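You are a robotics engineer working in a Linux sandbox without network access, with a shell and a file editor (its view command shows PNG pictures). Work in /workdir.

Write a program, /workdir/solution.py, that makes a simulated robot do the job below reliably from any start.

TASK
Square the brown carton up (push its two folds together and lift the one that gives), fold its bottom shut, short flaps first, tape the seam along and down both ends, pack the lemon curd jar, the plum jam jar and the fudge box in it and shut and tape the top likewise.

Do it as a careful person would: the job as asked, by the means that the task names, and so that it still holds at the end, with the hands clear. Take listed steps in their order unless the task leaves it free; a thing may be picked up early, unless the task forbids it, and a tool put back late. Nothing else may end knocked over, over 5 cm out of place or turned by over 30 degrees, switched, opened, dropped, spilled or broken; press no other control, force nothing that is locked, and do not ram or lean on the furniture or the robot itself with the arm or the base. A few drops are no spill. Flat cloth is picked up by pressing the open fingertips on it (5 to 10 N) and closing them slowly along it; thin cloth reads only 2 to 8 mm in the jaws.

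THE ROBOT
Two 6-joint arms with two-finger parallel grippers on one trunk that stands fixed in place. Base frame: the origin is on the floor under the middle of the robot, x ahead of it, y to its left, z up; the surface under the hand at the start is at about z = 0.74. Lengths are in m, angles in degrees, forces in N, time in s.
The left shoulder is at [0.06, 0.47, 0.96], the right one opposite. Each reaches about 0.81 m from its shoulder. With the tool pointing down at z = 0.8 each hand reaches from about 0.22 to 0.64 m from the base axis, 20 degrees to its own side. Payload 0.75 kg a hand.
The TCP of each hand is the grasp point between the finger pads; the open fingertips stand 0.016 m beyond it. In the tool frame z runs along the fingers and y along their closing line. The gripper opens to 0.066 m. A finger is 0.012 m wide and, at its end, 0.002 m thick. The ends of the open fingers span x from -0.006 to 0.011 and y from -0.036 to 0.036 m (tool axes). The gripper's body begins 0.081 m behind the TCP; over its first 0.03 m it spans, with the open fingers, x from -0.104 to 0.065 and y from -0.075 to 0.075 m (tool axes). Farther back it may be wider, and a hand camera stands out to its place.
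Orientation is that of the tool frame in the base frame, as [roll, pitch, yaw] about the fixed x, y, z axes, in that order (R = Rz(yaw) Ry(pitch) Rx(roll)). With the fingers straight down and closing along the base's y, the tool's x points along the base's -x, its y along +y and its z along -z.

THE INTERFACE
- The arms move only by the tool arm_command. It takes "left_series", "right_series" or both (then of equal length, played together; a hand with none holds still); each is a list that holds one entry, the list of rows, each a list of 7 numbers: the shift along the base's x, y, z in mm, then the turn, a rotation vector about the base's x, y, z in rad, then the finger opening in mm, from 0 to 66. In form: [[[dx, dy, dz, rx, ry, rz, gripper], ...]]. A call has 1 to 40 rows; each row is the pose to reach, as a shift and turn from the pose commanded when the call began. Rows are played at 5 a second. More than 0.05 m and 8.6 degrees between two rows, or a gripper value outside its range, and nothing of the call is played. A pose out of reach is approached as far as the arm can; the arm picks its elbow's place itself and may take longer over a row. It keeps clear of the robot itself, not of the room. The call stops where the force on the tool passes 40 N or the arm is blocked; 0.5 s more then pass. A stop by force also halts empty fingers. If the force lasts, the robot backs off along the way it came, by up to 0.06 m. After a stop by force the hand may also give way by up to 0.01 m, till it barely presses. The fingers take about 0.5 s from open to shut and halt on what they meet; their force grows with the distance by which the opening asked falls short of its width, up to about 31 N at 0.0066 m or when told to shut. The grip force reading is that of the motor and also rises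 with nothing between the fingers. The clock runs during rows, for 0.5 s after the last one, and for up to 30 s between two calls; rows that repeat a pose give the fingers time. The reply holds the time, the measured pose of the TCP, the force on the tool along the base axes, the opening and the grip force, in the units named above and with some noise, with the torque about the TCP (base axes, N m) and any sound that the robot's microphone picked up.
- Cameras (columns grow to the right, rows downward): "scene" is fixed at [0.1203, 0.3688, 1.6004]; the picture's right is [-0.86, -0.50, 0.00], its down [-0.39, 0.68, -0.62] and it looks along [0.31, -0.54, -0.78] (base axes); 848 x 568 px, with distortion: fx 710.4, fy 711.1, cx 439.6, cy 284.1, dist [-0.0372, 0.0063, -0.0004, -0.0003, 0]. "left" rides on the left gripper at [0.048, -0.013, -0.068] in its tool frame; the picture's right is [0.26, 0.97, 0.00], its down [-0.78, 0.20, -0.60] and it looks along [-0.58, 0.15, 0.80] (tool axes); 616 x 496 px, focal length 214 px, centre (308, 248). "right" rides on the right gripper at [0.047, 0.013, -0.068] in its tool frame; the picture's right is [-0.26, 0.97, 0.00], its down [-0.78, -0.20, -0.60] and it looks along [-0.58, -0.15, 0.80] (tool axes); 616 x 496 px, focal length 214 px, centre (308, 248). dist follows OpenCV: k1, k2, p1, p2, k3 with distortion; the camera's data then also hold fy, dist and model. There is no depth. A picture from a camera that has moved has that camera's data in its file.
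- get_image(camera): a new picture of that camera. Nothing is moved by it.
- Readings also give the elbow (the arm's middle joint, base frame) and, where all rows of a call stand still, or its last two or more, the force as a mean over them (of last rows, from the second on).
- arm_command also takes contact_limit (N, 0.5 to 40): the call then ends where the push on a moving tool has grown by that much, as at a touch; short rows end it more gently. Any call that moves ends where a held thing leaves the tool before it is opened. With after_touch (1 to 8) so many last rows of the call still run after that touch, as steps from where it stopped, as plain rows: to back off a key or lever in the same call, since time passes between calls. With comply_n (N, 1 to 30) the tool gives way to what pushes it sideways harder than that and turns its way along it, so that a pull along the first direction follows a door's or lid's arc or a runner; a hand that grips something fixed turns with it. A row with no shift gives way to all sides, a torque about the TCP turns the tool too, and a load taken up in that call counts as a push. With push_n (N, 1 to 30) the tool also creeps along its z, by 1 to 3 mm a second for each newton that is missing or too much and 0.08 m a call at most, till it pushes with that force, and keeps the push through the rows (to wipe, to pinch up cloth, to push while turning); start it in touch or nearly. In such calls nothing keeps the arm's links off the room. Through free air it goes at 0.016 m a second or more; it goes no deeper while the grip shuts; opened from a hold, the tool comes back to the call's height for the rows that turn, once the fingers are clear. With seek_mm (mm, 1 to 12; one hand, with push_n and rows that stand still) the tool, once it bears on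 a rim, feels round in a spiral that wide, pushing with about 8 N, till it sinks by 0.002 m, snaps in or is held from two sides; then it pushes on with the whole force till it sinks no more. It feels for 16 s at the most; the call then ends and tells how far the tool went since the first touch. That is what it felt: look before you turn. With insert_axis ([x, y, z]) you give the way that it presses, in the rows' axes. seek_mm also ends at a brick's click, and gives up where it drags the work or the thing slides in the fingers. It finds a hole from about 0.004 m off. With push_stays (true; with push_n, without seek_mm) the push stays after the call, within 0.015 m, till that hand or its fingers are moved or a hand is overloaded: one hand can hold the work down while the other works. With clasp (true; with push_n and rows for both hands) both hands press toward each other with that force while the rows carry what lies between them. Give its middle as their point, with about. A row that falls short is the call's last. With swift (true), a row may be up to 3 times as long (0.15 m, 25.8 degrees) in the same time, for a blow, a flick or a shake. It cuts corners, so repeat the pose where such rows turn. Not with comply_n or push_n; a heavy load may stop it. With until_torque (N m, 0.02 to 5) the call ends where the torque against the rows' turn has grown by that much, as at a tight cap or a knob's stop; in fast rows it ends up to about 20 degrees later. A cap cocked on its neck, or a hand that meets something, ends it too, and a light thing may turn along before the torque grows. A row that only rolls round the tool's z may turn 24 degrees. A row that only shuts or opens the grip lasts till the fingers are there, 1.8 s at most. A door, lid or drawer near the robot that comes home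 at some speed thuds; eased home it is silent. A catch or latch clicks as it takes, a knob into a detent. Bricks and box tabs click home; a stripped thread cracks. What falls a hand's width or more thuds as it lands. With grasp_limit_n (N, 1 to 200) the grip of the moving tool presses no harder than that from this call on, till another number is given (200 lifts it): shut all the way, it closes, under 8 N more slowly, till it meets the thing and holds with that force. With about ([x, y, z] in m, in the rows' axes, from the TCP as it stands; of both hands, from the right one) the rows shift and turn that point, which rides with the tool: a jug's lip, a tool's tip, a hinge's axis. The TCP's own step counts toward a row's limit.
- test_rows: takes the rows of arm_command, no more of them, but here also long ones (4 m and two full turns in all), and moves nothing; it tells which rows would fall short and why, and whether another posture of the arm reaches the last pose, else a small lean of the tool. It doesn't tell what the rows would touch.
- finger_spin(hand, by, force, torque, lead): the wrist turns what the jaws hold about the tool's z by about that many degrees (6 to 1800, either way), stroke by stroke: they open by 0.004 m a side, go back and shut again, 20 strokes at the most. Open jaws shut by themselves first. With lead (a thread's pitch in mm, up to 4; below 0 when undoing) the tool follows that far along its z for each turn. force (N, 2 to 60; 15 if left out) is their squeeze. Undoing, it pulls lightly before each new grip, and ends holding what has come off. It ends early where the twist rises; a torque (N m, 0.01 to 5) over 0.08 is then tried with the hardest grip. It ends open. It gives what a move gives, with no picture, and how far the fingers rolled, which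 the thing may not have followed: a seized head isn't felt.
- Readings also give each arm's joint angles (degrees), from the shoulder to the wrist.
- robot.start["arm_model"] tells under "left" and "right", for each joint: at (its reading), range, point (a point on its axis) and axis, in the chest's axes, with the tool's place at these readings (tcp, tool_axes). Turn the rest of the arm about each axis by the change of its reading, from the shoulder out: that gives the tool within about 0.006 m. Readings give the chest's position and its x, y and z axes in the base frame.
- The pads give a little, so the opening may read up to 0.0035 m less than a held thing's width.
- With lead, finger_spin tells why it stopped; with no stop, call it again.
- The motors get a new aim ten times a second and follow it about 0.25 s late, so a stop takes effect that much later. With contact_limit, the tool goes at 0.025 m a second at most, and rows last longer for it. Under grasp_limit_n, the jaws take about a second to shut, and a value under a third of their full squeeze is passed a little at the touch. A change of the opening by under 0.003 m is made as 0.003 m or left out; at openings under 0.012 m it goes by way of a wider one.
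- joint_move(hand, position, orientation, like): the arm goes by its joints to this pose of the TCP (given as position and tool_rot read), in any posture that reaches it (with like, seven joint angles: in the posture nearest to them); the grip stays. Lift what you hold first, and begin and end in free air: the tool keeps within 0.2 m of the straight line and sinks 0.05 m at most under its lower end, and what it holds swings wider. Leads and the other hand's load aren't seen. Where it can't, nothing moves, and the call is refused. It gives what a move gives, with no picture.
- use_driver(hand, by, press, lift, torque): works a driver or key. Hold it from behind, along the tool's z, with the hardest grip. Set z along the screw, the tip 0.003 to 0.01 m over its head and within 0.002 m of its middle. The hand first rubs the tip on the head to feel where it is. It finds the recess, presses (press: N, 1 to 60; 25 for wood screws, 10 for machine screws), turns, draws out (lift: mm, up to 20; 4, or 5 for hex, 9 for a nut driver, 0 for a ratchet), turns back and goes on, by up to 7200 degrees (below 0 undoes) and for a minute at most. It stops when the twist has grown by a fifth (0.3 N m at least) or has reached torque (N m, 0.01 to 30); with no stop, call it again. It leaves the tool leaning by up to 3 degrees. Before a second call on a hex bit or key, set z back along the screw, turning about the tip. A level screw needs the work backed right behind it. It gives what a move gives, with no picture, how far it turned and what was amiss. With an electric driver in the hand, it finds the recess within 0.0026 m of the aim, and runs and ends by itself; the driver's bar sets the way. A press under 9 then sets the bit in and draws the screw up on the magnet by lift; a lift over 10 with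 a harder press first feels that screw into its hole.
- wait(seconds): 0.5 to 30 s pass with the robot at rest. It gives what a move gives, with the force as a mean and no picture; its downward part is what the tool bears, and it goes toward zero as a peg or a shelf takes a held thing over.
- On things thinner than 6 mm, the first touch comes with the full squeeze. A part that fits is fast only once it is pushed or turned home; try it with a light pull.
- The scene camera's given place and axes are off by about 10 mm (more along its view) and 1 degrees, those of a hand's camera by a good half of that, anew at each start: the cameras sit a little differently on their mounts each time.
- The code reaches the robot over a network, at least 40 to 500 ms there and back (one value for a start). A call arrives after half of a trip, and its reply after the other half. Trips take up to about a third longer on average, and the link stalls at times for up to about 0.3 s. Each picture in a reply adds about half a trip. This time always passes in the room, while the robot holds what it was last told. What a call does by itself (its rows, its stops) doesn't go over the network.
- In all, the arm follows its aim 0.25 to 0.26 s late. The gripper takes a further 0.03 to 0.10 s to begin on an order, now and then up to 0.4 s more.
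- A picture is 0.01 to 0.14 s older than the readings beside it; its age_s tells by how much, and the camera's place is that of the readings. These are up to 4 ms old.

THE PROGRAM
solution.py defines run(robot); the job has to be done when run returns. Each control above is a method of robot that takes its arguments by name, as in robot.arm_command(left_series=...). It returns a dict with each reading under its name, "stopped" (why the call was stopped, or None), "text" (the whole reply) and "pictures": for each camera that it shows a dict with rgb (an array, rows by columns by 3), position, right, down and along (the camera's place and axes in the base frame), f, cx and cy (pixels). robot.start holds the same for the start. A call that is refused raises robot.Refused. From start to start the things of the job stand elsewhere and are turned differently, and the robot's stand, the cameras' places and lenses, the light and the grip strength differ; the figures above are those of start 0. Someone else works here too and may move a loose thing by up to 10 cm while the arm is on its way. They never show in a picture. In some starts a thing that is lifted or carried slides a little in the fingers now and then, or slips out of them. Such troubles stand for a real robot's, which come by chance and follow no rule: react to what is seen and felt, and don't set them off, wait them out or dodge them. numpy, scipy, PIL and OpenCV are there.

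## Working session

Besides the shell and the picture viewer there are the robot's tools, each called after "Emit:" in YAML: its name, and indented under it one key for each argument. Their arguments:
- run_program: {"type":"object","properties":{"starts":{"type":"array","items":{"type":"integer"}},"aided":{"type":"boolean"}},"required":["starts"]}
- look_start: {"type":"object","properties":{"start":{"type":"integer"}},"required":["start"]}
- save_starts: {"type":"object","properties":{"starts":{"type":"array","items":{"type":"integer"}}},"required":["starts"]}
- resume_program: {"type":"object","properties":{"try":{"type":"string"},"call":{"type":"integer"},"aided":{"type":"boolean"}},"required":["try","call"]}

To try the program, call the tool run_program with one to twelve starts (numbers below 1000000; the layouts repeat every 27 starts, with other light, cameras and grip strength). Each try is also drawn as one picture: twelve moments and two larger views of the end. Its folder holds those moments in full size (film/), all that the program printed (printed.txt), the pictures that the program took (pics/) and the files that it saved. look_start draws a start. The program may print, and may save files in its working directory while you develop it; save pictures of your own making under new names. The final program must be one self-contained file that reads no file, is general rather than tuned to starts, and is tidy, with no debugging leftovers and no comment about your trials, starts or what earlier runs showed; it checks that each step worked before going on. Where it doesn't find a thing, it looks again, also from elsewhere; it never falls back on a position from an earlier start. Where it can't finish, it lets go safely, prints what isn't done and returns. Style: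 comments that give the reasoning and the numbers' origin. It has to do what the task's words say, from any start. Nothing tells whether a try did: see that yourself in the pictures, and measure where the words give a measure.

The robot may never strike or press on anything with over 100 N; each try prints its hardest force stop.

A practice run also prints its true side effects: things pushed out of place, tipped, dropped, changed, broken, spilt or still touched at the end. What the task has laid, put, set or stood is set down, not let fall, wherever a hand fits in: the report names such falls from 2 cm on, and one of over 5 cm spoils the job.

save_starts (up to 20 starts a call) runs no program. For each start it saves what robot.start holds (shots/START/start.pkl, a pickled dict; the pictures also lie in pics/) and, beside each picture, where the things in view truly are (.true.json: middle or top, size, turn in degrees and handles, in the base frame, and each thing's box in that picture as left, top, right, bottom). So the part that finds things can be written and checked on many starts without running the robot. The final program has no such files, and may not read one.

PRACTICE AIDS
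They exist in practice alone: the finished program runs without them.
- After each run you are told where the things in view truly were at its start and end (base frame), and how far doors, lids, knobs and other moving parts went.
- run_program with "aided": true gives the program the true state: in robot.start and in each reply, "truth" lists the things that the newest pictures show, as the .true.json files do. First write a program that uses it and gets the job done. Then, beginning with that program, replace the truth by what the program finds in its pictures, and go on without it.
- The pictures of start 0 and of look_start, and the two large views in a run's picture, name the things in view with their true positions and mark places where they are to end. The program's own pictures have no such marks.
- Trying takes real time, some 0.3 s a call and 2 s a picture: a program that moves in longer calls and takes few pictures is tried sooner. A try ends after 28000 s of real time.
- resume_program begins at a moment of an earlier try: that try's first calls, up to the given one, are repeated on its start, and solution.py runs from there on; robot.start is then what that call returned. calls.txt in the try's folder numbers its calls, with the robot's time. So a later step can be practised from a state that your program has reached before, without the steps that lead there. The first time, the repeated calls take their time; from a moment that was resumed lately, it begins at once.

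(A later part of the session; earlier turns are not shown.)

```bash
cd /workdir && cat src/f_eyes.py src/g1_goods.py
```

```text
# ---------------------------------------------------------------- the eyes

# Where the left and the right hand look over the table from: x, y, the yaw that the camera faces
# and the fingers' dip. The turned wrists also bring out the joints' offsets.
LOOKOUTS = [((0.28, 0.12, -15, 90), (0.28, -0.36, 15, 90)), ((0.44, 0.15, 15, 70), (0.44, -0.4, -20, 75)),
            ((0.35, 0.04, -40, 72), (0.3, -0.74, 10, 90))]
MATCH = 0.62    # the least score of a fit that is believed


class Eyes:
    """Finds the things with the hand cameras, and learns from that where the hands truly are."""

    def __init__(self, arms):
        self.arms = arms
        # A root of the covariance of both arms' joint offsets, in degrees.
        self.joint_doubt = np.diag([1.0, 1, 1, 3, 3, 3] * 2)
        self.mounts, self.whites = {}, {}
        self.goods, self.gun, self.carton = {}, None, None
        self.gun_grip = None    # the gun's middle and axes, in tool axes

    def shoot(self, hand):
        return hand, self.arms.robot.get_image(camera=hand)["pictures"][hand], self.arms.read(hand)

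    def develop(self, shots):
        return [View(hand, picture, read, self.mounts[hand], self.whites[hand]) for hand, picture, read in shots]

    def views(self, *hands):
        return self.develop([self.shoot(hand) for hand in hands])

    def calibrate(self, shots):
        """Takes each camera's white from the table, and its place on the hand from where it shows
        the open fingers. They alone are dark in all of its pictures."""
        for hand in SIDE:
            pictures = [picture for taken_by, picture, _ in shots if taken_by == hand]
            pixels = pictures[-1]["rgb"].reshape(-1, 3).astype(np.float32)
            self.whites[hand] = np.median(pixels[pixels[:, 1] >= np.percentile(pixels[:, 1], 60)], axis=0)
            (p, R), given = next(read for taken_by, _, read in shots if taken_by == hand), pictures[0]
            mount = R.T @ (given["position"] - p), R.T @ np.column_stack([given[k] for k in ("right", "down", "along")])
            brightest = np.max([picture["rgb"] for picture in pictures], axis=0)
            view = View(hand, dict(given, rgb=brightest), (0 * Z, np.eye(3)), mount, self.whites[hand])
            view.slack = 0.007, 0.012
            fit = max((Fit(finger_shape, [0], [1], [view], reach) for reach in (20, 40)), key=lambda fit: fit.score)
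            self.mounts[hand] = fit.views[0].camera() if fit.score > 0 else mount

    def reckon(self, views):
        """Gives the views the poses and the slack that follow from what is known of the joints."""
        for view in views:
            view.pose = self.arms.by_offsets(view.hand, view.read)
            view.joint_slack = jacobian(view.hand, *view.pose) @ np.split(self.joint_doubt, 2)[view.hand == "right"]
            view.slack = 0.0025, 0.014
        return views

    def learn(self, fit):
        """Takes over what a fit says about the hands. The offsets stay a little in doubt, since
        they also stand for the joints' play."""
        arms, (change, covariance) = self.arms, fit.joints
        for hand, part in zip(SIDE, np.split(self.joint_doubt @ change, 2)):
            arms.offsets[hand][JOINTS] += part
        self.joint_doubt = np.linalg.cholesky(self.joint_doubt @ covariance @ self.joint_doubt.T + 0.02 * np.eye(12))
        for view in fit.views:
            p, R = arms.by_offsets(view.hand, view.read)
            if np.array_equal(view.read[0], arms.read(view.hand)[0]):
                arms.error[view.hand] = view.pose[0] - p, view.pose[1] @ R.T

    @staticmethod
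    def match(shape, guess, spread, views, radius=0, turn=0, allowed=lambda values: True):
        """The best fit at the guess or, failing that, within a radius and a turn of it; or None."""
        best, guess = None, np.array(guess, float)
        for rough in itertools.chain([guess], itertools.islice(search(shape, guess, views, radius, turn), 5) if radius else ()):
            for reach in (14, 30, 60):
                fit = Fit(shape, rough, spread, views, reach)
                if allowed(fit.values) and fit.score > (best.score if best else MATCH):
                    best = fit
                if best and best.score > 0.85:
                    return best
            if best:
                break
        return best

    def find(self, shape, guess, spread, views, *where):
        fit = self.match(shape, guess, spread, self.reckon(views), *where)
        if fit:
            self.learn(fit)
        return fit

    # ------------------------------------------------------------ finding in given views

    def match_carton(self, state, views, guess, radius, turn):
        _, angle, upper, _ = STATES[state]
        # Flaps stand still until they are first folded; shut ones are held.
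        flaps = [1 if state in ("flat", "lying") or fold == 90 else 8 if fold else 3 for fold in upper]
        spread = [0.03, 0.03, 10, 1 if state == "flat" else 5 if state in ("lying", "bottom up") else 2, *flaps]
        return self.match(carton_shape(state), [*guess, angle, *upper], spread, self.reckon(views), radius, turn)

    def take_carton(self, state, fit):
        self.learn(fit)
        self.carton = Carton(level(fit.values), fit.values[2])
        self.carton.state, self.carton.angle, self.carton.flaps = state, fit.values[3], fit.values[4:]

    def find_gun(self, views, guess, radius, turn):
        fit = self.find(gun_shape, guess, [0.03, 0.03, 10], views, radius, turn)
        if fit:
            self.gun = Thing(level(fit.values, GUN_HEIGHT), fit.values[2])
        return fit

    def find_good(self, name, views, guess, radius, foot=TABLE):
        """The jars are alike but for their contents, so each is the one that the other is not."""
        shape, size = (fudge_shape, FUDGE) if name == "fudge box" else (jar_shape, JAR)
        taken = [good.centre[:2] for key, good in self.goods.items() if key != name]
        fit = self.find(lambda values: shape(values, foot), guess, [0.03, 0.03, 20], views, radius, 90 * (size == FUDGE),
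                        lambda values: all(np.linalg.norm(values[:2] - other) > 0.035 for other in taken))
        if fit:
            self.goods[name] = Good(level(fit.values, foot + size[2] / 2), fit.values[2], size)
        return fit

    # ------------------------------------------------------------ looking over the table

    def look_from(self, lookout):
        self.arms.swing(**{hand: (np.array([x, y, 1.11]), slanted(heading(yaw), dip, False), 66)
                           for hand, (x, y, yaw, dip) in zip(SIDE, lookout)})
        return [self.shoot(hand) for hand in SIDE]

    def survey(self):
        """Finds all the things at the start, anywhere within the arms' reach."""
        shots = [(hand, self.arms.robot.start["pictures"][hand], self.arms.read(hand)) for hand in SIDE]
        for lookouts in (LOOKOUTS[:2], LOOKOUTS[2:]):
            for lookout in lookouts:
                shots += self.look_from(lookout)
            self.calibrate(shots)
            views = self.develop(shots)
            fit = None if self.carton else self.match_carton("flat", views, (0.45, -0.2, -90), 0.3, 90)
            if fit:
                self.take_carton("flat", fit)
            if not self.gun:
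                self.find_gun(views, (0.45, -0.45, 0), 0.3, 180)
            for name in PACKING:
                if name not in self.goods:
                    self.find_good(name, views, (0.5, 0, 0), 0.4)
            if self.carton and self.gun and len(self.goods) == len(PACKING):
                return
        raise Trouble("the carton, the gun and the three goods are not all to be seen")

    def look_over(self, states):
        """Finds the things anew. The carton is in one of these states, or else in any."""
        views = self.develop([shot for lookout in LOOKOUTS for shot in self.look_from(lookout)])
        for names in (states, [state for state in STATES if state not in states]):
            fits = {state: self.match_carton(state, views, self.carton.values, 0.2, 90) for state in names}
            state = max(fits, key=lambda state: fits[state].score if fits[state] else 0)
            if fits[state]:
                self.take_carton(state, fits[state])
                break
        else:
            raise Trouble("the carton is in no state that is known")
        self.find_gun(views, self.gun.values, 0.4, 180)
        for name, good in self.goods.items():
            if not good.packed:
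                any(self.find_good(name, views, good.values, radius) for radius in (0.13, 0.5))

    # ------------------------------------------------------------ looking again, from where the hands are

    @staticmethod
    def unmoved(name, before, now):
        if np.linalg.norm(level(now.centre - before.centre)) > 0.035 or abs(now.turn_from(before)) > 20:
            raise Trouble(f"the {name} is not where it was")
        return now

    def box(self, state, *hands, steady=True):
        before = self.carton
        views = self.views(*hands)
        for view in views:
            if self.arms.holding[view.hand] == FUDGE_GRIP:    # its label would pass for the table
                view.ignore(block(0.012 * Z, 0.1 * X, 0.055 * Y, 0.045 * Z))
        fit = self.match_carton(state, views, before.values, 0.12, 30)
        if not fit:
            raise Trouble(f"the carton is not seen to be {state}")
        self.take_carton(state, fit)
        return self.unmoved("carton", before, self.carton) if steady else self.carton

    def good(self, name, hand, foot=TABLE):
        before = self.goods[name]
        if not self.find_good(name, self.views(hand), before.values, 0.12, foot):
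            raise Trouble(f"the {name} is not to be seen")
        return self.unmoved(name, before, self.goods[name])

    def gun_on_table(self):
        before = self.gun
        if not self.find_gun(self.views("right"), before.values, 0.12, 30):
            raise Trouble("the gun is not to be seen")
        return self.unmoved("gun", before, self.gun)

    def gun_in_hand(self):
        """Measures how the gun sits in the fingers. It can slide and turn in the pads' plane."""
        offset, turn = self.gun_grip
        view, = self.views("right")
        view.pose, view.slack = (0 * Z, np.eye(3)), (0.002, 0.01)

        def grip(values):
            axes = from_vector(values[3:]) @ turn
            return values[:3] + axes @ turn.T @ offset, axes
        fit = self.match(lambda values: gun_layers(*grip(values)), np.zeros(6), [0.012, 0.002, 0.008, 0.03, 0.2, 0.03], [view])
        if not fit:
            raise Trouble("the gun is not seen in the fingers")
        self.gun_grip = grip(fit.values)

    def roller(self):
        """How far the roller is from where it is reckoned to be, by the left camera; or None."""
        (p, R), (offset, turn), (view,) = self.arms.pose("right"), self.gun_grip, self.views("left")
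        view.pose = self.arms.pose("left")
        fit = self.match(lambda v: roller_layers(p + R @ offset + v[:3], R @ turn @ from_vector(v[3:])),
                         np.zeros(6), [0.015] * 3 + [0.003] * 3, [view])
        return fit and fit.values[:3]

    def tape_on(self, hand, points):
        """The share of these points on the carton, in its axes, that a hand sees tape on."""
        view, = self.views(hand)
        view.pose = self.arms.pose(hand)
        return np.nan_to_num(view.shows("tape", self.carton.centre + points @ self.carton.axes.T) > 0.5).mean()


# ---------------------------------------------------------------- the work

CLEAR = 0.99    # fingertips at this height pass over the carton with its flaps up
# Out of the other arm's way, with the fingers down.
REST = {hand: (np.array([0.30, 0.42 * side, 1.04]), frame(-Z, Y), 66) for hand, side in SIDE.items()}
# Where the carton stands while both hands crease the bottom's short flaps.
CREASING_PLACE = np.array([0.41, -0.08, 0])
# Where it stands for taping and packing. With the seam at this yaw the right arm stays short
# of its full stretch and of its straight wrist all along the strip.
WORK_PLACE, WORK_YAW = np.array([0.39, -0.08, 0]), -22


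class Worker:
    def __init__(self, arms, eyes):
        self.arms, self.eyes = arms, eyes

    def make_way(self, hand):
        """Takes the other hand to its own side."""
        other = "left" if hand == "right" else "right"
        if self.arms.aim(other)[0][1] * SIDE[other] < 0.35:
            self.arms.swing(**{other: REST[other]})


def hand_outline():
    """Points on the open gripper, in tool axes: fingers, their rail, the camera and its mount."""
    points = []
    for z, x, y in ((0.016, 0.011, 0.036), (-0.015, 0.019, 0.049), (-0.045, 0.027, 0.062),
                    (-0.065, 0.027, 0.075)):
        points += [(a * x, b * y, z) for a in (-1, 0, 1) for b in (-1, 1)]
    for x, z in ((0.06, -0.065), (-0.06, -0.09), (-0.115, -0.09), (-0.115, -0.13)):
        points += [(x, y, z) for y in (-0.03, 0, 0.03)]
    return np.array(points)


def clearance(pose, others):
    """How far the gripper stays from the table and the other goods."""
    points = pose[0] + hand_outline() @ pose[1].T
    gaps = [points[6:, 2].min() - TABLE]
    for other in others:
        local = np.abs((points - other.centre) @ other.axes) - other.size / 2
        gaps.append(np.linalg.norm(np.maximum(local, 0), axis=1).min())
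    return min(gaps)


class Packer(Worker):
    """Moves the goods: first out of the way, later into the carton."""

    taken = None    # the hand that holds a good, and the pose that it took it in
    leftmost = 0

    def others(self, name):
        return [good for key, good in self.eyes.goods.items() if key != name]

    def best_grip(self, hand, good, others, tilts=range(-70, 71, 5), offset=0):
        """The grip that has the most room and the least tilt; or None.

        The fingers close level, across the fudge box or the jar, and take it near its top so
        that the hand stays high in the carton. Tilting about the closing line adds reach, and
        so does an offset from the fudge box's middle; for that last resort less margin will do.
        """
        best = None
        for yaw, tilt in itertools.product(good.closing_yaws(), tilts):
            R = about(heading(yaw), tilt) @ frame(-Z, heading(yaw))
            point = good.centre - (0 if good.round else offset) * unit(level(R[:, 2]) + 1e-6)
            pose = level(point, good.top - 0.008 - 0.00015 * abs(tilt)), R
            margin = self.arms.comfort(hand, pose, raised(pose, 0.05), raised(pose, 0.1))
            if margin < 6 - 150 * offset:
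                continue
            room = clearance(pose, others)
            score = (2000 * min(room, 0.025) + 4 * min(margin, 12) - abs(tilt)
                     - abs(inverse(hand, *pose)[6]) / 20)
            if room > 0.004 and (best is None or score > best[0]):
                best = score, pose

    def best_put(self, hand, good, pose, place, others):
        """How a good that is held by this grip had best stand at a place; or None. It is turned
        as suits this arm and, after the left hand, the right one that takes it next."""
        choices = []
        for yaw in range(0, 360, 15):
            there = Good(level(place, good.centre[2]), yaw, good.size)
            goal = there.carry(good, pose)
            margin = self.arms.comfort(hand, goal, raised(goal, 0.05), raised(goal, 0.1))
            if margin >= 8 and clearance(goal, others) > 0.004:
                wrist = np.abs(inverse(hand, *goal) - inverse(hand, *pose))[4:].sum()
                choices.append((wrist / 30 - min(margin, 15), yaw, there))
        for _, _, there in sorted(choices):
            if hand == "right" or self.best_grip("right", there, others, range(-40, 41, 10)):
                return there
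            if good.round:
                break
        return None

    def pick(self, hand, name, pose):
        """Takes a good and lifts it over the others. Returns the pose that the hand took it in."""
        arms, good = self.arms, self.eyes.goods[name]

        def look():
            seen = self.eyes.good(name, hand)
            return seen.centre + pose[0] - good.centre, about(Z, seen.turn_from(good)) @ pose[1]
        self.make_way(hand)
        arms.swing(**{hand: (*raised(pose, 0.1), 66)})
        arms.go(0.1, **{hand: raised(look(), 0.04)})
        grip = look()
        arms.settle(**{hand: raised(grip, 0.035)})
        arms.shift(0.08, **{hand: -0.035 * Z})
        arms.settle(1, **{hand: grip})
        arms.grip(hand, 200 if good.round else FUDGE_GRIP)
        self.taken = hand, arms.pose(hand)
        self.check_held(hand, name)
        arms.shift(0.1, **{hand: 0.1 * Z})
        self.check_held(hand, name)
        return self.taken[1]

    def check_held(self, hand, name):
        if abs(self.arms.width(hand) - 1000 * self.eyes.goods[name].width) > 7:
            raise Trouble(f"the fingers do not hold the {name}")

    def put(self, hand, pose):
        """Sets down what the hand holds in this pose, and lifts the hand clear."""
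        arms = self.arms
        arms.swing(**{hand: raised(pose, 0.1)})
        arms.go(0.12, **{hand: raised(pose, 0.02)})
        arms.settle(1, **{hand: raised(pose, 0.02)})
        arms.shift(0.04, **{hand: -0.026 * Z})
        arms.release(hand)
        self.taken = None
        arms.shift(0.12, **{hand: 0.1 * Z})

    def put_back(self):
        """After a trouble: a good that is still held goes back to where it was taken from."""
        if self.taken and self.arms.width(self.taken[0]) > 20:
            hand, pose = self.taken
            if np.linalg.norm(level(self.arms.pose(hand)[0] - pose[0])) > 0.02:
                self.arms.rise(CLEAR, [hand])
                self.arms.swing(**{hand: (level(pose[0], CLEAR), pose[1])})
                self.put(hand, pose)
            else:
                self.arms.go(0.06, **{hand: pose})
        self.taken = None

    def move_good(self, hand, name, pose, there):
        """Carries a good to a free place on the table."""
        pose = self.pick(hand, name, pose)
        self.put(hand, there.carry(self.eyes.goods[name], pose))
        self.eyes.goods[name] = there
        self.eyes.good(name, hand)

    def handover_places(self, name):
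        """Free places beside the carton, the nearest to the right arm first. The table reaches
        0.04 m past x = 0.33 and y = 0.085, and as far left as any good has stood."""
        places = [np.array([x, y, 0]) for x in np.arange(0.33, 0.5, 0.02)
                  for y in np.arange(max(0.085, self.leftmost - 0.01), -0.08, -0.02)]
        free = [place for place in places if self.eyes.carton.distance(place) > 0.055
                and all(np.linalg.norm(level(other.centre) - place) > 0.1 for other in self.others(name))]
        return sorted(free, key=lambda place: np.linalg.norm(place - shoulder("right")))

    def plan_move(self, name, stores, offset):
        """The hand, the grip and the place for a good's next move toward the store; or None."""
        good, others = self.eyes.goods[name], self.others(name)
        stores = [store for store in stores if all(np.linalg.norm(level(other.centre) - store) > 0.08 for other in others)]
        for hand, places in (("right", stores), ("left", self.handover_places(name))):
            pose = self.best_grip(hand, good, others, offset=offset)
            for place in places if pose else ():
                there = self.best_put(hand, good, pose, place, others)
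                if there:
                    return hand, name, pose, there
        return None

    def clear_goods(self):
        """Stands the goods beyond the gun, where the right hand can take them from above."""
        goods = self.eyes.goods
        self.leftmost = max(self.leftmost, *(good.centre[1] for good in goods.values()))
        beyond = self.eyes.gun.centre[1] - 0.2
        stores = [np.array([x, beyond - y, 0]) for x, y in ((0.36, 0.11), (0.47, 0), (0.36, 0))]
        for _ in range(10):
            waiting = sorted((name for name in goods if goods[name].centre[1] > beyond + 0.1),
                             key=lambda name: np.linalg.norm(goods[name].centre - shoulder("right")))
            if not waiting:
                return
            plans = (self.plan_move(name, stores, offset) for offset in (0, 0.015, 0.03) for name in waiting)
            plan = next(filter(None, plans), None)
            if not plan:
                break
            self.move_good(*plan)
        raise Trouble("no hand can take the " + " or the ".join(waiting))

    def pack(self, name):
        """Puts a good in its place in the carton, with the fingers closing along its length.

        The fudge box goes across the near end, tipped so that the gripper's rail stays inside
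        the flaps. The jars stand side by side next to it, short of the far flap's sweep.
        """
        arms, eyes = self.arms, self.eyes
        good = eyes.goods[name]
        pose = self.best_grip("right", good, self.others(name), [0])
        if not pose:
            raise Trouble(f"the right hand cannot take the {name} from above")
        depth = self.pick("right", name, pose)[0][2] - TABLE
        along, aside, tip = PACKING[name]

        def goal():
            box = eyes.carton
            R = about(box.n, tip) @ frame(-Z, -box.u)
            height = depth * cosd(tip) + good.width / 2 * sind(tip)
            return level(box.centre, TABLE + 2 * CARD + height) + along * box.u + aside * box.n, R

        def lookout():
            return level(eyes.carton.centre, CLEAR + 0.02), frame(-Z, -eyes.carton.u)
        arms.swing(right=swung("right", lookout(), -10))
        arms.swing(right=lookout())
        eyes.box("spread", "right")
        arms.go(0.12, right=[raised(goal(), 0.17), raised(goal(), 0.11)])
        arms.settle(right=raised(goal(), 0.11))
        self.check_held("right", name)
        arms.shift(0.08, right=-0.09 * Z)
        arms.shift(0.04, right=-0.024 * Z)
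        arms.release("right", 1000 * good.width + 8)
        self.taken = None
        box = eyes.carton
        eyes.goods[name] = Good(level(goal()[0], good.centre[2] + 2 * CARD), box.yaw + 90, good.size)
        arms.go(0.1, right=[raised(goal(), 0.1), raised(goal(), 0.17), (*lookout(), 66)])
        eyes.good(name, "right", TABLE + 2 * CARD)
```

```bash
cd /workdir && cat src/g2_former.py src/g3_folder.py
```

```text
class Former(Worker):
    """Squares the carton up and turns it about."""

    def drag(self, spots, goal):
        """Drags the flat carton under the fingertips' pads, which grip it better than the table
        does. `spots` gives each hand's place on it, from its middle, and the hand's rotation."""
        arms, eyes = self.arms, self.eyes

        def pressing(f, height=0.0, press=0, pull=0):
            flat, poses = eyes.carton, {}
            for hand, (spot, R) in spots.items():
                start = level(flat.centre + spot, TABLE + 3 * CARD + height), R
                (before, _), (point, R) = [flat.toward(goal, g).carry(flat, start) for g in (f - 0.01, f)]
                poses[hand] = (*touching(hand, point, R, PAD, pull * unit(point - before + 1e-9) - press * Z), 66)
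            return poses
        arms.swing(**pressing(0, 0.12))
        eyes.box("flat", *spots)
        arms.go(0.12, **pressing(0, 0.015))
        arms.go(0.05, **pressing(0, 0, 6))
        arms.go(0.08, 20, **together([pressing(f, 0, 6, 3) for f in (0.25, 0.5, 0.75, 1)]))
        arms.go(0.1, **{hand: [arms.pose(hand), raised(arms.pose(hand), 0.14)] for hand in spots})
        eyes.carton.move_to(goal.centre, eyes.carton.toward(goal, len(spots) / 2).yaw)
        eyes.box("flat", *spots, steady=False)

    def slide_flat(self):
        """Brings the flat carton to where it is squared: lying across, with both folds in reach,
        the left one on the table and the right one 0.14 m from the gun's roll, which the hand
        needs. One hand can shift it, but it takes two to turn it."""
        arms, eyes = self.arms, self.eyes
        goal = Thing((0.40, max(-0.11, eyes.gun.centre[1] + 0.4), 0), -90)
        for _ in range(5):
            flat, turn = eyes.carton, goal.turn_from(eyes.carton)
            if np.linalg.norm(goal.centre - flat.centre) < 0.025 and abs(turn) < 8:
                return

            def best(hand, spot, yaws=range(0, 360, 15)):
                """The margin of the hand's best rotation for a spot, and both of those."""
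                def margin(R):
                    way = [flat.toward(goal, f).carry(flat, (flat.centre + spot, R)) for f in np.linspace(0, 1, 5)]
                    return arms.comfort(hand, *(raised(pose, TABLE + height) for pose in way for height in (0.02, 0.16)))
                R = max((slanted(heading(yaw), 90 - GRIPPING, True) for yaw in yaws), key=margin)
                return margin(R), spot, R
            # Both spots lie on the blank, however it is turned, and on the line to the left
            # shoulder. The right hand shows the left one its narrow side.
            line = 120 - turn / 2
            spots = {"left": best("left", 0.115 * heading(line)),
                     "right": best("right", -0.115 * heading(line), (line - 90, line + 90))}
            if min(margin for margin, _, _ in spots.values()) < 5:
                spots = {"right": best("right", 0 * Z)}
                self.make_way("right")
            self.drag({hand: spot[1:] for hand, spot in spots.items()}, goal)
        raise Trouble("the flat carton does not come to where it can be squared")

    def square_up(self, opening):
        """Pushes the two folds together, lifts the right one and takes it well past square,
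        since card springs back to about two thirds of the angle that it was folded to.

        The push opens the blank only if it acts within a millimetre or two of both folds' inner
        corners, 0.0035 and 0.009 m above the table. No arm here is that exact, so the table sets
        the heights: the shut left fingertips rest on it, and so does the lower right one, while
        the upper one pushes from a height that the `opening` gives.
        """
        arms, eyes = self.arms, self.eyes
        upper = TIP + (opening / 2000 + 0.002) * Y

        def stop(point, force=0 * Z):
            return (*touching("left", point, frame(eyes.carton.u * sind(38) - Z * cosd(38), -Z), TIP, force), 0)

        def pusher(point, force=0 * Z, gap=opening, lean=38):
            """The pose that has the upper right fingertip's outer edge at a point."""
            R = frame(-eyes.carton.u * sind(lean) - Z * cosd(lean), Z)
            return (*touching("right", point, R, TIP + (gap / 2000 + 0.002) * Y, force), gap)

        def beside_folds():
            flat, half = eyes.carton, (LENGTH + WIDTH) / 2 + 0.012
            return (flat.u, level(flat.centre - half * flat.u, TABLE + 0.0012),
                    level(flat.centre + half * flat.u, TABLE + (opening / 1000 + 0.004) * sind(38)))

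        u, left, right = beside_folds()
        arms.swing(left=stop(left + 0.1 * Z), right=pusher(right + 0.1 * Z))
        eyes.box("flat", "left", "right")
        u, left, right = beside_folds()
        arms.go(0.12, left=stop(left + 0.02 * Z), right=pusher(right + 0.02 * Z))
        arms.settle(1, left=stop(left + 0.02 * Z), right=pusher(right + 0.02 * Z))
        arms.go(0.04, left=stop(left, -5 * Z), right=pusher(right, -5 * Z))
        for hand, pose in (("left", stop(left)), ("right", pusher(right))):
            arms.correct(hand, (pose[0][2] - arms.pose(hand)[0][2]) * Z)

        # The left fingertips slide the blank against the right ones. They barely press meanwhile,
        # since they would wedge on the table.
        right = arms.point("right", upper)
        arms.go(0.03, left=[stop(left, -1.5 * Z), stop(left + 0.026 * u, 3 * u - 1.5 * Z)], right=pusher(right, -2 * u - 5 * Z))
        left, hinge = level(arms.point("left", TIP), left[2]), level(right - WIDTH * u, TABLE + CARD)
        arms.go(0.03, left=stop(left, u - 6 * Z))
        if arms.point("left", TIP)[2] > left[2] + 0.004:
            raise Trouble("the left fingertips have slid onto the flat carton")

        def arc(angle):
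            return hinge + WIDTH * (u * cosd(angle) + Z * sind(angle))

        def pushing(*steps, press=0):
            arms.go(0.05, left=[stop(left, push * u - 3 * Z) for _, push in steps],
                    right=[pusher(arc(angle), push * unit(left - arc(angle)) - press * Z) for angle, push in steps])
            if arms.point("left", TIP)[2] > left[2] + 0.007:
                raise Trouble("the left fingertips have slid onto the flat carton")
            return np.linalg.norm(arms.point("left", TIP) - arms.point("right", TIP))

        # The blank gives at 10 to 20 N; below that it only tips up whole. Opened by 30 degrees,
        # its folds are 0.012 m nearer each other.
        span = pushing((2, 16), press=3)
        if not any(pushing((10, push), (20, push), (30, push - 4)) < span - 0.006 for push in (18, 26)):
            pushing((15, 8), (3, 4))
            raise Trouble("the flat carton does not open")
        # The push that holds the fold on the fingertip falls as the carton opens.
        pushing((45, 6), (60, 5), (75, 4), (86, 3))

        def astride(angle, push, press, height=0.0):
            """The right fingertips either side of the fold: one presses the carton onto the table,
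            so that it does not slide, and the other one pushes its wall over."""
            return pusher(arc(angle) - 0.026 * u + (CARD + 0.001 + height) * Z, -push * u - press * Z,
                          40, 38 - 0.4 * max(0, angle - 90))
        arms.go(0.05, left=stop(left, 2 * u - 2 * Z), right=[astride(86, 2, 0, 0.004), astride(86, 2, 7)])
        arms.go(0.12, left=[stop(left + away) for away in
                            (0.01 * Z - 0.02 * u, 0.1 * Z - 0.04 * u, 0.22 * Z - 0.15 * u)])
        # The walls stop at 135 degrees.
        arms.go(0.07, right=[astride(angle, 2, 8) for angle in (95, 105, 115, 125)] + [astride(135, 1, 8)])
        arms.go(0.07, right=[astride(angle, 0, 0, height) for angle, height in
                             ((130, 0.005), (120, 0.005), (105, 0.01), (90, 0.02), (80, 0.04), (70, 0.1))])
        eyes.carton.move_to(level(hinge - LENGTH / 2 * u), eyes.carton.yaw)
        eyes.box("lying", "left", "right")

    def quarter_turn(self, half, take, put, turn, rolls, opening):
        """Clasps the carton between the fingertips of both hands, turns it about the line between
        them and sets it down.

        `take` is a function of the seen carton that gives the point midway between the hands and
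        that line, pointing left; `put` holds both for the end. `rolls` says how far each camera
        starts turned from straight up, and `opening` is that of the right fingers.
        """
        arms, eyes, squeeze = self.arms, self.eyes, 8

        def clasp(point, axis, half, force=0.0, f=0.0):
            left, right = (about(axis, roll + f * turn) @ Z for roll in rolls)
            # The left hand dips, or its shoulder would reach its limit.
            tools = {"left": (-axis * cosd(8) - Z * sind(8), left, 0),
                     "right": (axis * cosd(GRIPPING) + right * sind(GRIPPING), right, opening)}
            return {hand: (*touching(hand, point + SIDE[hand] * half * axis, frame(z, np.cross(z, camera)), PAD,
                                     -SIDE[hand] * force * axis), gap) for hand, (z, camera, gap) in tools.items()}

        def span():
            return (arms.point("left", PAD) - arms.point("right", PAD)) @ axis / 2

        point, axis = take(eyes.carton)
        if arms.aim("left")[0][2] > 0.93:
            arms.swing(**clasp(level(point, 1.0), axis, half + 0.07))
        arms.go(0.15, **clasp(point + 0.03 * Z, axis, half + 0.07))
        point, axis = take(eyes.box(eyes.carton.state, "left", "right"))
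        arms.go(0.08, **together([clasp(point, axis, half + gap) for gap in (0.03, 0)]))
        arms.go(0.05, **clasp(point, axis, half, squeeze))
        if abs(span() - half) > 0.01:
            raise Trouble("the hands missed the carton's walls")
        half = span()
        arms.go(0.06, **clasp(point + 0.035 * Z, axis, half, squeeze))

        def turned(f, height, half=half, force=squeeze):
            """The edge that the carton turns over stays at this height above the table."""
            z = TABLE + height + (point[2] - TABLE) * cosd(90 * f) + (put[0][2] - TABLE) * sind(90 * f)
            spin = about(Z, f * wrap(yaw_of(put[1]) - yaw_of(axis)))
            return clasp(level(point + f * (put[0] - point), z), spin @ axis, half, force, f)
        arms.go(0.1, **together([turned(f, 0.035) for f in np.linspace(0, 1, 13)]))
        arms.go(0.04, **turned(1, -0.006))
        arms.go(0.06, **together([turned(1, 0, half, 0), turned(1, 0.01, half + 0.05, 0)]))

    def stand_bottom_up(self):
        """A quarter turn by the end walls brings the flaps that face the robot to the top. The
        right fingertips start one above the other, so that the open carton cannot shear. They
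        take it 0.02 m above its middle and 0.025 m toward those flaps, so that the gripper's
        rail clears the table before, and the camera's mount after."""
        def take(box):
            return level(box.centre, TABLE + (WIDTH + CARD) / 2 + 0.02) - 0.025 * box.n, -box.u
        put = level(CREASING_PLACE + 0.02 * X, BOTTOM_UP - WALL / 2 + 0.025), Y
        self.quarter_turn(LENGTH / 2 + CARD, take, put, 90, (-180, -90), 56)
        self.arms.rise(CLEAR)
        self.eyes.carton.expect("bottom up", CREASING_PLACE, -90)

    # The taped carton is turned by its long walls. It is too stiff for two fingertips of one hand
    # to bear at once, so it hangs between two points, which give little hold against turning.
    # They lie 0.02 m from its centre of mass (0.06 m from the taped face), on the side that goes
    # up: its own weight then turns it the way the hands roll.

    def stand_on_end(self):
        def take(box):
            return level(box.centre + 0.02 * box.u, BOTTOM_UP - 0.058), box.n
        u, n = heading(WORK_YAW), heading(WORK_YAW + 90)
        put = level(WORK_PLACE - 0.022 * u, TABLE + (LENGTH + CARD) / 2 + 0.02), n
        self.quarter_turn(WIDTH / 2 + CARD, take, put, -90, (-70, -70), 0)
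        self.eyes.carton.expect("on end", WORK_PLACE - (0.08 - WALL / 2) * u, WORK_YAW)

    def stand_upright(self):
        def take(box):
            return level(box.centre + (0.08 - WALL / 2) * box.u, TABLE + (LENGTH + CARD) / 2), box.n
        put = level(WORK_PLACE, TABLE + 0.082), heading(WORK_YAW + 90)
        self.quarter_turn(WIDTH / 2 + CARD, take, put, -90, (-70, -70), 0)
        self.arms.rise(CLEAR)
        self.eyes.carton.expect("upright", WORK_PLACE, WORK_YAW)

    def turn_to_work_place(self):
        """The right hand takes the near long flap and turns the carton by it."""
        arms, eyes = self.arms, self.eyes

        def way():
            box = eyes.carton
            turn = wrap(WORK_YAW + 3 - box.yaw, 180)    # the soft wrist leaves it 3 degrees short
            return [(level(box.centre + f * (WORK_PLACE - box.centre), BOTTOM_UP + 0.023)
                     - about(Z, f * turn) @ box.n * (WIDTH + CARD) / 2, about(Z, f * turn) @ frame(-Z, -box.n))
                    for f in np.linspace(0, 1, 10)]
        if np.linalg.norm(eyes.carton.centre - WORK_PLACE) < 0.025 and abs(eyes.carton.yaw - WORK_YAW) < 8:
            return
        arms.swing(left=(np.array([0.38, 0.15, 1.05]), slanted(-Y, 40, True)), right=(*raised(way()[0], 0.085), 50))
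        eyes.box("creased", "right")
        arms.go(0.1, right=way()[0])
        arms.grip("right")
        arms.go(0.1, 30, right=way())
        arms.release("right", 30)
        arms.shift(right=0.09 * Z)
        eyes.carton.move_to(WORK_PLACE, WORK_YAW)


class Folder(Worker):
    """Folds the flaps. A fingertip's place is given as s, inward from a flap's hinge, and its
    height above that; its force as a push inward and a press down."""

    @staticmethod
    def fold_arc(moment, angles=(0, 20, 45, 70, 90), radii=(0.056,) * 5):
        """Places and forces of a fingertip that folds a flap."""
        return [(r * sind(a), r * cosd(a) + 0.002, (moment / r * min(1, a / 20) + 1) * cosd(a),
                 (moment / r + 2) * sind(a)) for a, r in zip(angles, radii)]

    def creasing(self, hand, top, inward, s, height, opening=66, push=0.0, press=0.0):
        """The inner fingertip at a short flap, the other one behind it. The tool leans along the
        hinge as far as the arm needs to reach."""
        box = self.eyes.carton
        R = frame(-Z + 0.18 * inward + (0.15 if top == BOTTOM_UP else 0.55) * box.n, -box.u)
        point = level(box.centre, top - CARD + height) + (s - LENGTH / 2) * inward
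        tip = TIP + Y * np.sign(R[:, 1] @ inward) * opening / 2000
        return (*touching(hand, point, R, tip, push * inward - press * Z), opening)

    def crease(self, top, ends, holding=None):
        """Folds short flaps down and pinches them against their walls, so that they stay shut
        by themselves: a long flap jams on one that has sprung back by more than 9 degrees.

        `ends` gives each creasing hand's way into the carton. `holding(s, height, push, press)`
        is the left hand's pose where it folds the other flap just level and keeps it there.
        """
        arms = self.arms

        def poses(s, height, push=0.0, press=0.0, opening=66):
            return {hand: self.creasing(hand, top, inward, s, height, opening, push, press)
                    for hand, inward in ends.items()}

        way = [(-0.025, 0.055, 0, 0)] + self.fold_arc(SHORT_MOMENT, radii=(0.055,) * 3 + (0.052, 0.045))
        arms.go(0.07, **together([dict(poses(*step), **({"left": holding(*step)} if holding else {}))
                                  for step in way]))
        arms.go(0.06, **poses(0.042, -0.028, press=6, opening=60))
        for s, opening in ((0.03, 40), (0.02, 26), (0.014, 19), (0.01, 14)):
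            arms.go(0.03, hold=1, **poses(s, -0.028, press=6, opening=opening))
        arms.go(0.08, **poses(0.04, -0.022, press=4, opening=60))
        arms.go(0.15, **together([poses(0.04, 0.04), poses(-0.03, 0.11)]))

    def crease_bottom(self):
        def ends():
            return {hand: side * self.eyes.carton.u for hand, side in SIDE.items()}
        self.arms.swing(**{hand: self.creasing(hand, BOTTOM_UP, inward, -0.04, 0.11) for hand, inward in ends().items()})
        self.eyes.box("bottom up", "left", "right")
        self.crease(BOTTOM_UP, ends())
        self.eyes.box("creased", "left", "right")

    def across(self, top, s, height, dip, push=0.0, press=0.0, yaw=0):
        """The left fingertips, side by side, at the left long flap. They stay on the near half of
        the carton, since the tape starts at the far end."""
        box = self.eyes.carton
        point = level(box.centre, top + height) + ((WIDTH + CARD) / 2 - s) * box.n - 0.04 * box.u
        R = slanted(about(Z, yaw) @ -box.n, dip, True)
        return (*touching("left", point, R, EDGE, -push * box.n - press * Z), 50 + yaw / 2)

    def on_seam(self, top, height=0.0, press=12):
        """One left fingertip on each long flap, and the camera looking along the seam."""
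        return self.across(top, (WIDTH + CARD) / 2 + 0.004, height, 28, press=press, yaw=30)

    def straddling(self, top, along, s, height, push=0.0, press=0.0):
        """The right hand's upper fingertip at the right long flap. When that flap is shut, the
        lower one lies on the wall and backs the carton against the left hand."""
        box = self.eyes.carton
        point = level(box.centre, top + height) + (s - (WIDTH + CARD) / 2) * box.n + along * box.u
        R = frame(box.n * cosd(50) - Z * sind(50), box.n)
        return (*touching("right", point, R, TIP + 0.033 * Y, push * box.n - press * Z), 66)

    def take_over_seam(self, top, along):
        """With both long flaps down, the left hand slides on over the seam and keeps them so."""
        self.arms.go(0.08, left=[self.across(top, 0.058, 0.008, 28, press=3), self.on_seam(top, 0.008, 3),
                                 self.on_seam(top, 0.002)])
        self.arms.go(right=[self.straddling(top, along, 0.02, 0.03), self.straddling(top, along, -0.06, 0.11)])

    def shut_bottom(self):
        """Both long flaps are folded at once, since the empty carton would tip under one push."""
        arms, top = self.arms, BOTTOM_UP
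        arms.swing(left=self.across(top, -0.07, 0.1, 35), right=self.straddling(top, -0.04, -0.06, 0.11))
        self.eyes.box("creased", "left", "right")
        for way in ([(-0.03, 0.06, 0, 0)], self.fold_arc(LONG_MOMENT, radii=(0.058, 0.059, 0.061, 0.057, 0.054))):
            arms.go(0.06, left=[self.across(top, s, height, 35, push, press) for s, height, push, press in way],
                    right=[self.straddling(top, -0.04, *step) for step in way])
        self.take_over_seam(top, -0.04)
        self.eyes.box("taped", "left", "right")

    def spreading(self, s, height, push=0.0, press=0.0):
        """Each hand's outer fingertip at a long top flap; here s and the push count outward."""
        box, poses = self.eyes.carton, {}
        for hand, side in SIDE.items():
            R = frame(-Z + (0.45 * box.u - 0.55 * box.n if hand == "left" else 0.3 * box.n), box.n)
            point = level(box.centre, UPRIGHT + height) + (WIDTH / 2 + s) * side * box.n - 0.02 * box.u
            poses[hand] = (*touching(hand, point, R, TIP - 0.033 * side * Y, push * side * box.n - press * Z), 66)
        return poses

    def spread_long_flaps(self):
        """Folds both long top flaps outward at once; they rest 55 degrees out, which lets the
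        gripper's camera and mount come down far enough to set the goods on the floor."""
        self.arms.swing(**self.spreading(-0.02, 0.14))
        self.eyes.box("upright", "left", "right")
        way = [(-0.02, 0.11), (-0.02, 0.055)] + self.fold_arc(LONG_MOMENT, (0, 20, 45, 70, 90, 105), (0.055,) * 6)
        way += [(0.055, 0.01), (0.04, 0.05), (0.03, 0.15)]
        self.arms.go(0.08, **together([self.spreading(*step) for step in way]))
        self.eyes.box("spread", "left", "right")

    def shut_top(self):
        """The goods leave room to crease only the far short flap; the left hand keeps the near one
        down, one fingertip by its hinge, until the right long flap lies over both."""
        arms, eyes, top = self.arms, self.eyes, UPRIGHT

        def holding(s, height, push=0.0, press=0.0):
            box = eyes.carton
            point = level(box.centre, top - CARD + height) + (1.2 * s - LENGTH / 2) * box.u + 0.035 * box.n
            return (*touching("left", point, slanted(-box.n, 70, True), EDGE - 0.024 * Y,
                              push * box.u - 1.5 * press * Z), 44)

        arms.swing(**self.spreading(0.03, 0.15))
        eyes.box("spread", "left", "right")
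        arms.swing(left=holding(-0.035, 0.14), right=self.creasing("right", top, -eyes.carton.u, -0.04, 0.14))
        self.crease(top, {"right": -eyes.carton.u}, holding)
        arms.swing(right=self.straddling(top, 0.02, -0.1, 0.12))
        eyes.box("half shut", "right")
        lead_in = [(-0.095, 0.025, 0, 0), (-0.045, 0.042, 2, 0)]
        way = lead_in + self.fold_arc(LONG_MOMENT, radii=(0.058, 0.059, 0.061, 0.055, 0.05))
        arms.go(0.06, right=[self.straddling(top, 0.02, *step) for step in way])
        arms.go(left=[holding(0.045, 0.04), holding(0.045, 0.14)])
        # The right hand pushes back as hard as the left one pushes: where the carton gives way,
        # the fingertip comes down too near the hinge to fold the flap.
        arms.swing(left=self.across(top, -0.115, 0.1, 35))
        way = lead_in + self.fold_arc(LONG_MOMENT, radii=(0.058, 0.059, 0.061, 0.061, 0.058))
        arms.go(0.06, left=[self.across(top, s, height, 35, push, press) for s, height, push, press in way],
                right=[self.straddling(top, 0.02, 0.05, 0.002, step[2], 7) for step in way])
        self.take_over_seam(top, 0.02)
        eyes.box("shut", "left", "right")
```

```bash
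cd /workdir && cat dev/b.sh; ls dev; cat dev/tp.py; cat dev/old_job.py | sed -n '/def tape/,/^    def [a-su-z]/p' | head -150
```

```text
#!/bin/bash
# b.sh "trace names" [try call] : practice build
cd /workdir
( cat src/[a-g]*.py dev/spy.py; echo "TRACE=set('$1'.split())"; [ -f dev/extra.py ] && cat dev/extra.py; if [ -n "$2" ]; then echo "RESUME=('$2',$3)"; else echo "RESUME=None"; fi; cat dev/harness.py ) > solution.py
python3 -m py_compile solution.py
b.sh
base.py
c1.py
c10.py
c11.py
c2.py
c3.py
c4.py
c5.py
c6.py
c7.py
c8.py
c9.py
calls.py
dry.py
dry_patch.py
e1.py
e10.py
e11.py
e12.py
e2.py
e3.py
e4.py
e5.py
e6.py
e7.py
e7_straddle.py
e8.py
e9.py
f1.py
fitk.py
g1.py
harness.py
last.sh
lib0.py
lk.py
lm.py
mk.sh
mock.py
mockr.py
mont.py
old_job.py
plan.py
r.sh
see.sh
spy.py
top.py
tp.py
tr
trace.py
truth_eyes.py
tt.py
vis.py
viz.py
zoom.py
# tp.py RUN... : compact tape traces
import sys,re
for d in sys.argv[1:]:
    print('==',d); o=[]
    for l in open(f'/workdir/runs/{d}/out.txt'):
        m=re.match(r'\[(\d+)\] \[(.*?)\] est \[(.*?)\](?: true \[(.*?)\] lean (\S+) box \[.*?\])? M (\S+) q6 (\S+)(.*)',l)
        if m:
            f=lambda s:','.join((s or '?').replace(',',' ').split())
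            o.append(f"{m[1]} {f(m[2]):18} {f(m[3]):12} {f(m[4]):12} {m[5]:>2} {m[6]:>5} {m[7]:>2}{m[8]:9}")
        elif 'roller' in l or 'gun_in_hand' in l: o.append(' '.join(l.split())[:60].ljust(68))
    h=[i for i,l in enumerate(o) if 'gun_in_hand' in l]; k=h[2] if len(h)>2 else len(o)
    A,B=o[:k],o[k:]
    for i in range(max(len(A),len(B))): print((A[i] if i<len(A) else '').ljust(69),'|',B[i] if i<len(B) else '')
    def tape(self, top, state):
        """One strip: up the far wall, along the seam and down the near wall."""
        arms, eyes = self.arms, self.eyes
        radius = 0.0125
        wall, lead = (LENGTH + CARD) / 2 + radius, np.zeros(3)

        def roll(along, height, lean, push=0.0, press=0.0):
            """One step. The roller sits 0.2 m out on a soft wrist and trails its command by up
            to 0.02 m, so the next command makes up for that wherever it is free to move."""
            arms.go(0.04, right=self.rolling(top, along + lead[0] * (not push), height + lead[2] * (not press),
                                             lean, push, press, lead[1]))
            miss = ((along, 0, height) - self.roller(top)) * (not push, 1, not press)
            lead[:] += 0.7 * miss
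            return np.abs(miss).max()

        def steer(*step):
            for _ in range(4):
                if roll(*step) < 0.004:
                    break

        def correct(error):
            arms.correct("right", eyes.carton.axes @ error)

        arms.go(left=self.on_seam(top))
        # The gun is turned to its work out on the right, where it meets nothing.
        beside = self.rolling(top, 0.15, 0.03, 10, aside=-0.1)
        arms.swing(right=swung("right", beside, -10))
        arms.swing(right=beside)
        arms.go(0.1, right=self.rolling(top, 0.15, 0.01, 10))
        correct(eyes.roller(state, top, self.roller(top)))
        steer(wall + 0.015, 0, 10)
        correct(eyes.roller(state, top, self.roller(top)))
        steer(wall + 0.012, -0.052, 10)
        # The tape's end takes only under about 5 N; after that a light push keeps it laying.
        for height, push in ((-0.052, 3.5), (-0.04, 3.5), (-0.02, 1.5), (0, 1.5), (0.016, 1.5)):
            roll(wall, height, 10, -push)
        # Tape is not laid across a gap, so the roller lands just behind each edge.
        steer(LENGTH / 2 - 0.006, radius + 0.005, 15)
        for along, lean in ((LENGTH / 2 - 0.008, 15), (0.07, 20), (0.04, 25)):
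            roll(along, radius, lean, 0, 4)
        correct(eyes.laid_tape(state, top, self.roller(top)))
        # The tape now holds the flaps, so the left hand can get off the seam.
        arms.go(0.08, left=[self.on_seam(top, 0.02, 0), self.across(top, 0.02, 0.02, 28),
                            self.across(top, 0.02, 0, 28, press=14)])
        # At 58 degrees the gun's side plate clears the edge with the roller 0.06 m down the wall.
        for along, lean in ((0.01, 32), (-0.02, 40), (-0.05, 48), (-0.08, 56)):
            roll(along, radius, lean, 0, 4)
            if lean in (40, 56):
                correct(eyes.laid_tape(state, top, self.roller(top)))
        correct((radius - self.roller(top)[2]) * Z)
        roll(-0.1, radius, 58, 0, 3)
        roll(-wall, 0, 58, 0, 2)
        steer(-wall - 0.002, -0.008, 58)
        for height, push in ((-0.014, 1.5), (-0.028, 2.5), (-0.042, 2.5), (-0.055, 2.5)):
            roll(-wall, height, 58, push)
        # Tipping the gun toward the wall brings the blade onto the tape.
        arms.sounds.clear()
        for lean in (46, 40, 35, 30):
            roll(-wall, -0.055, lean, 1)
            if "snap" in arms.sounds:
                break
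        arms.go(0.08, right=[self.rolling(top, -0.16, -0.02, 45), self.rolling(top, -0.19, 0.08, 45),
                             self.rolling(top, -0.05, 0.12, 30, aside=-0.2)])
        arms.go(left=[self.across(top, 0.02, 0.04, 28), self.across(top, -0.05, 0.13, 30)])

    # ------------------------------------------------------------ the whole

    def work(self):
```

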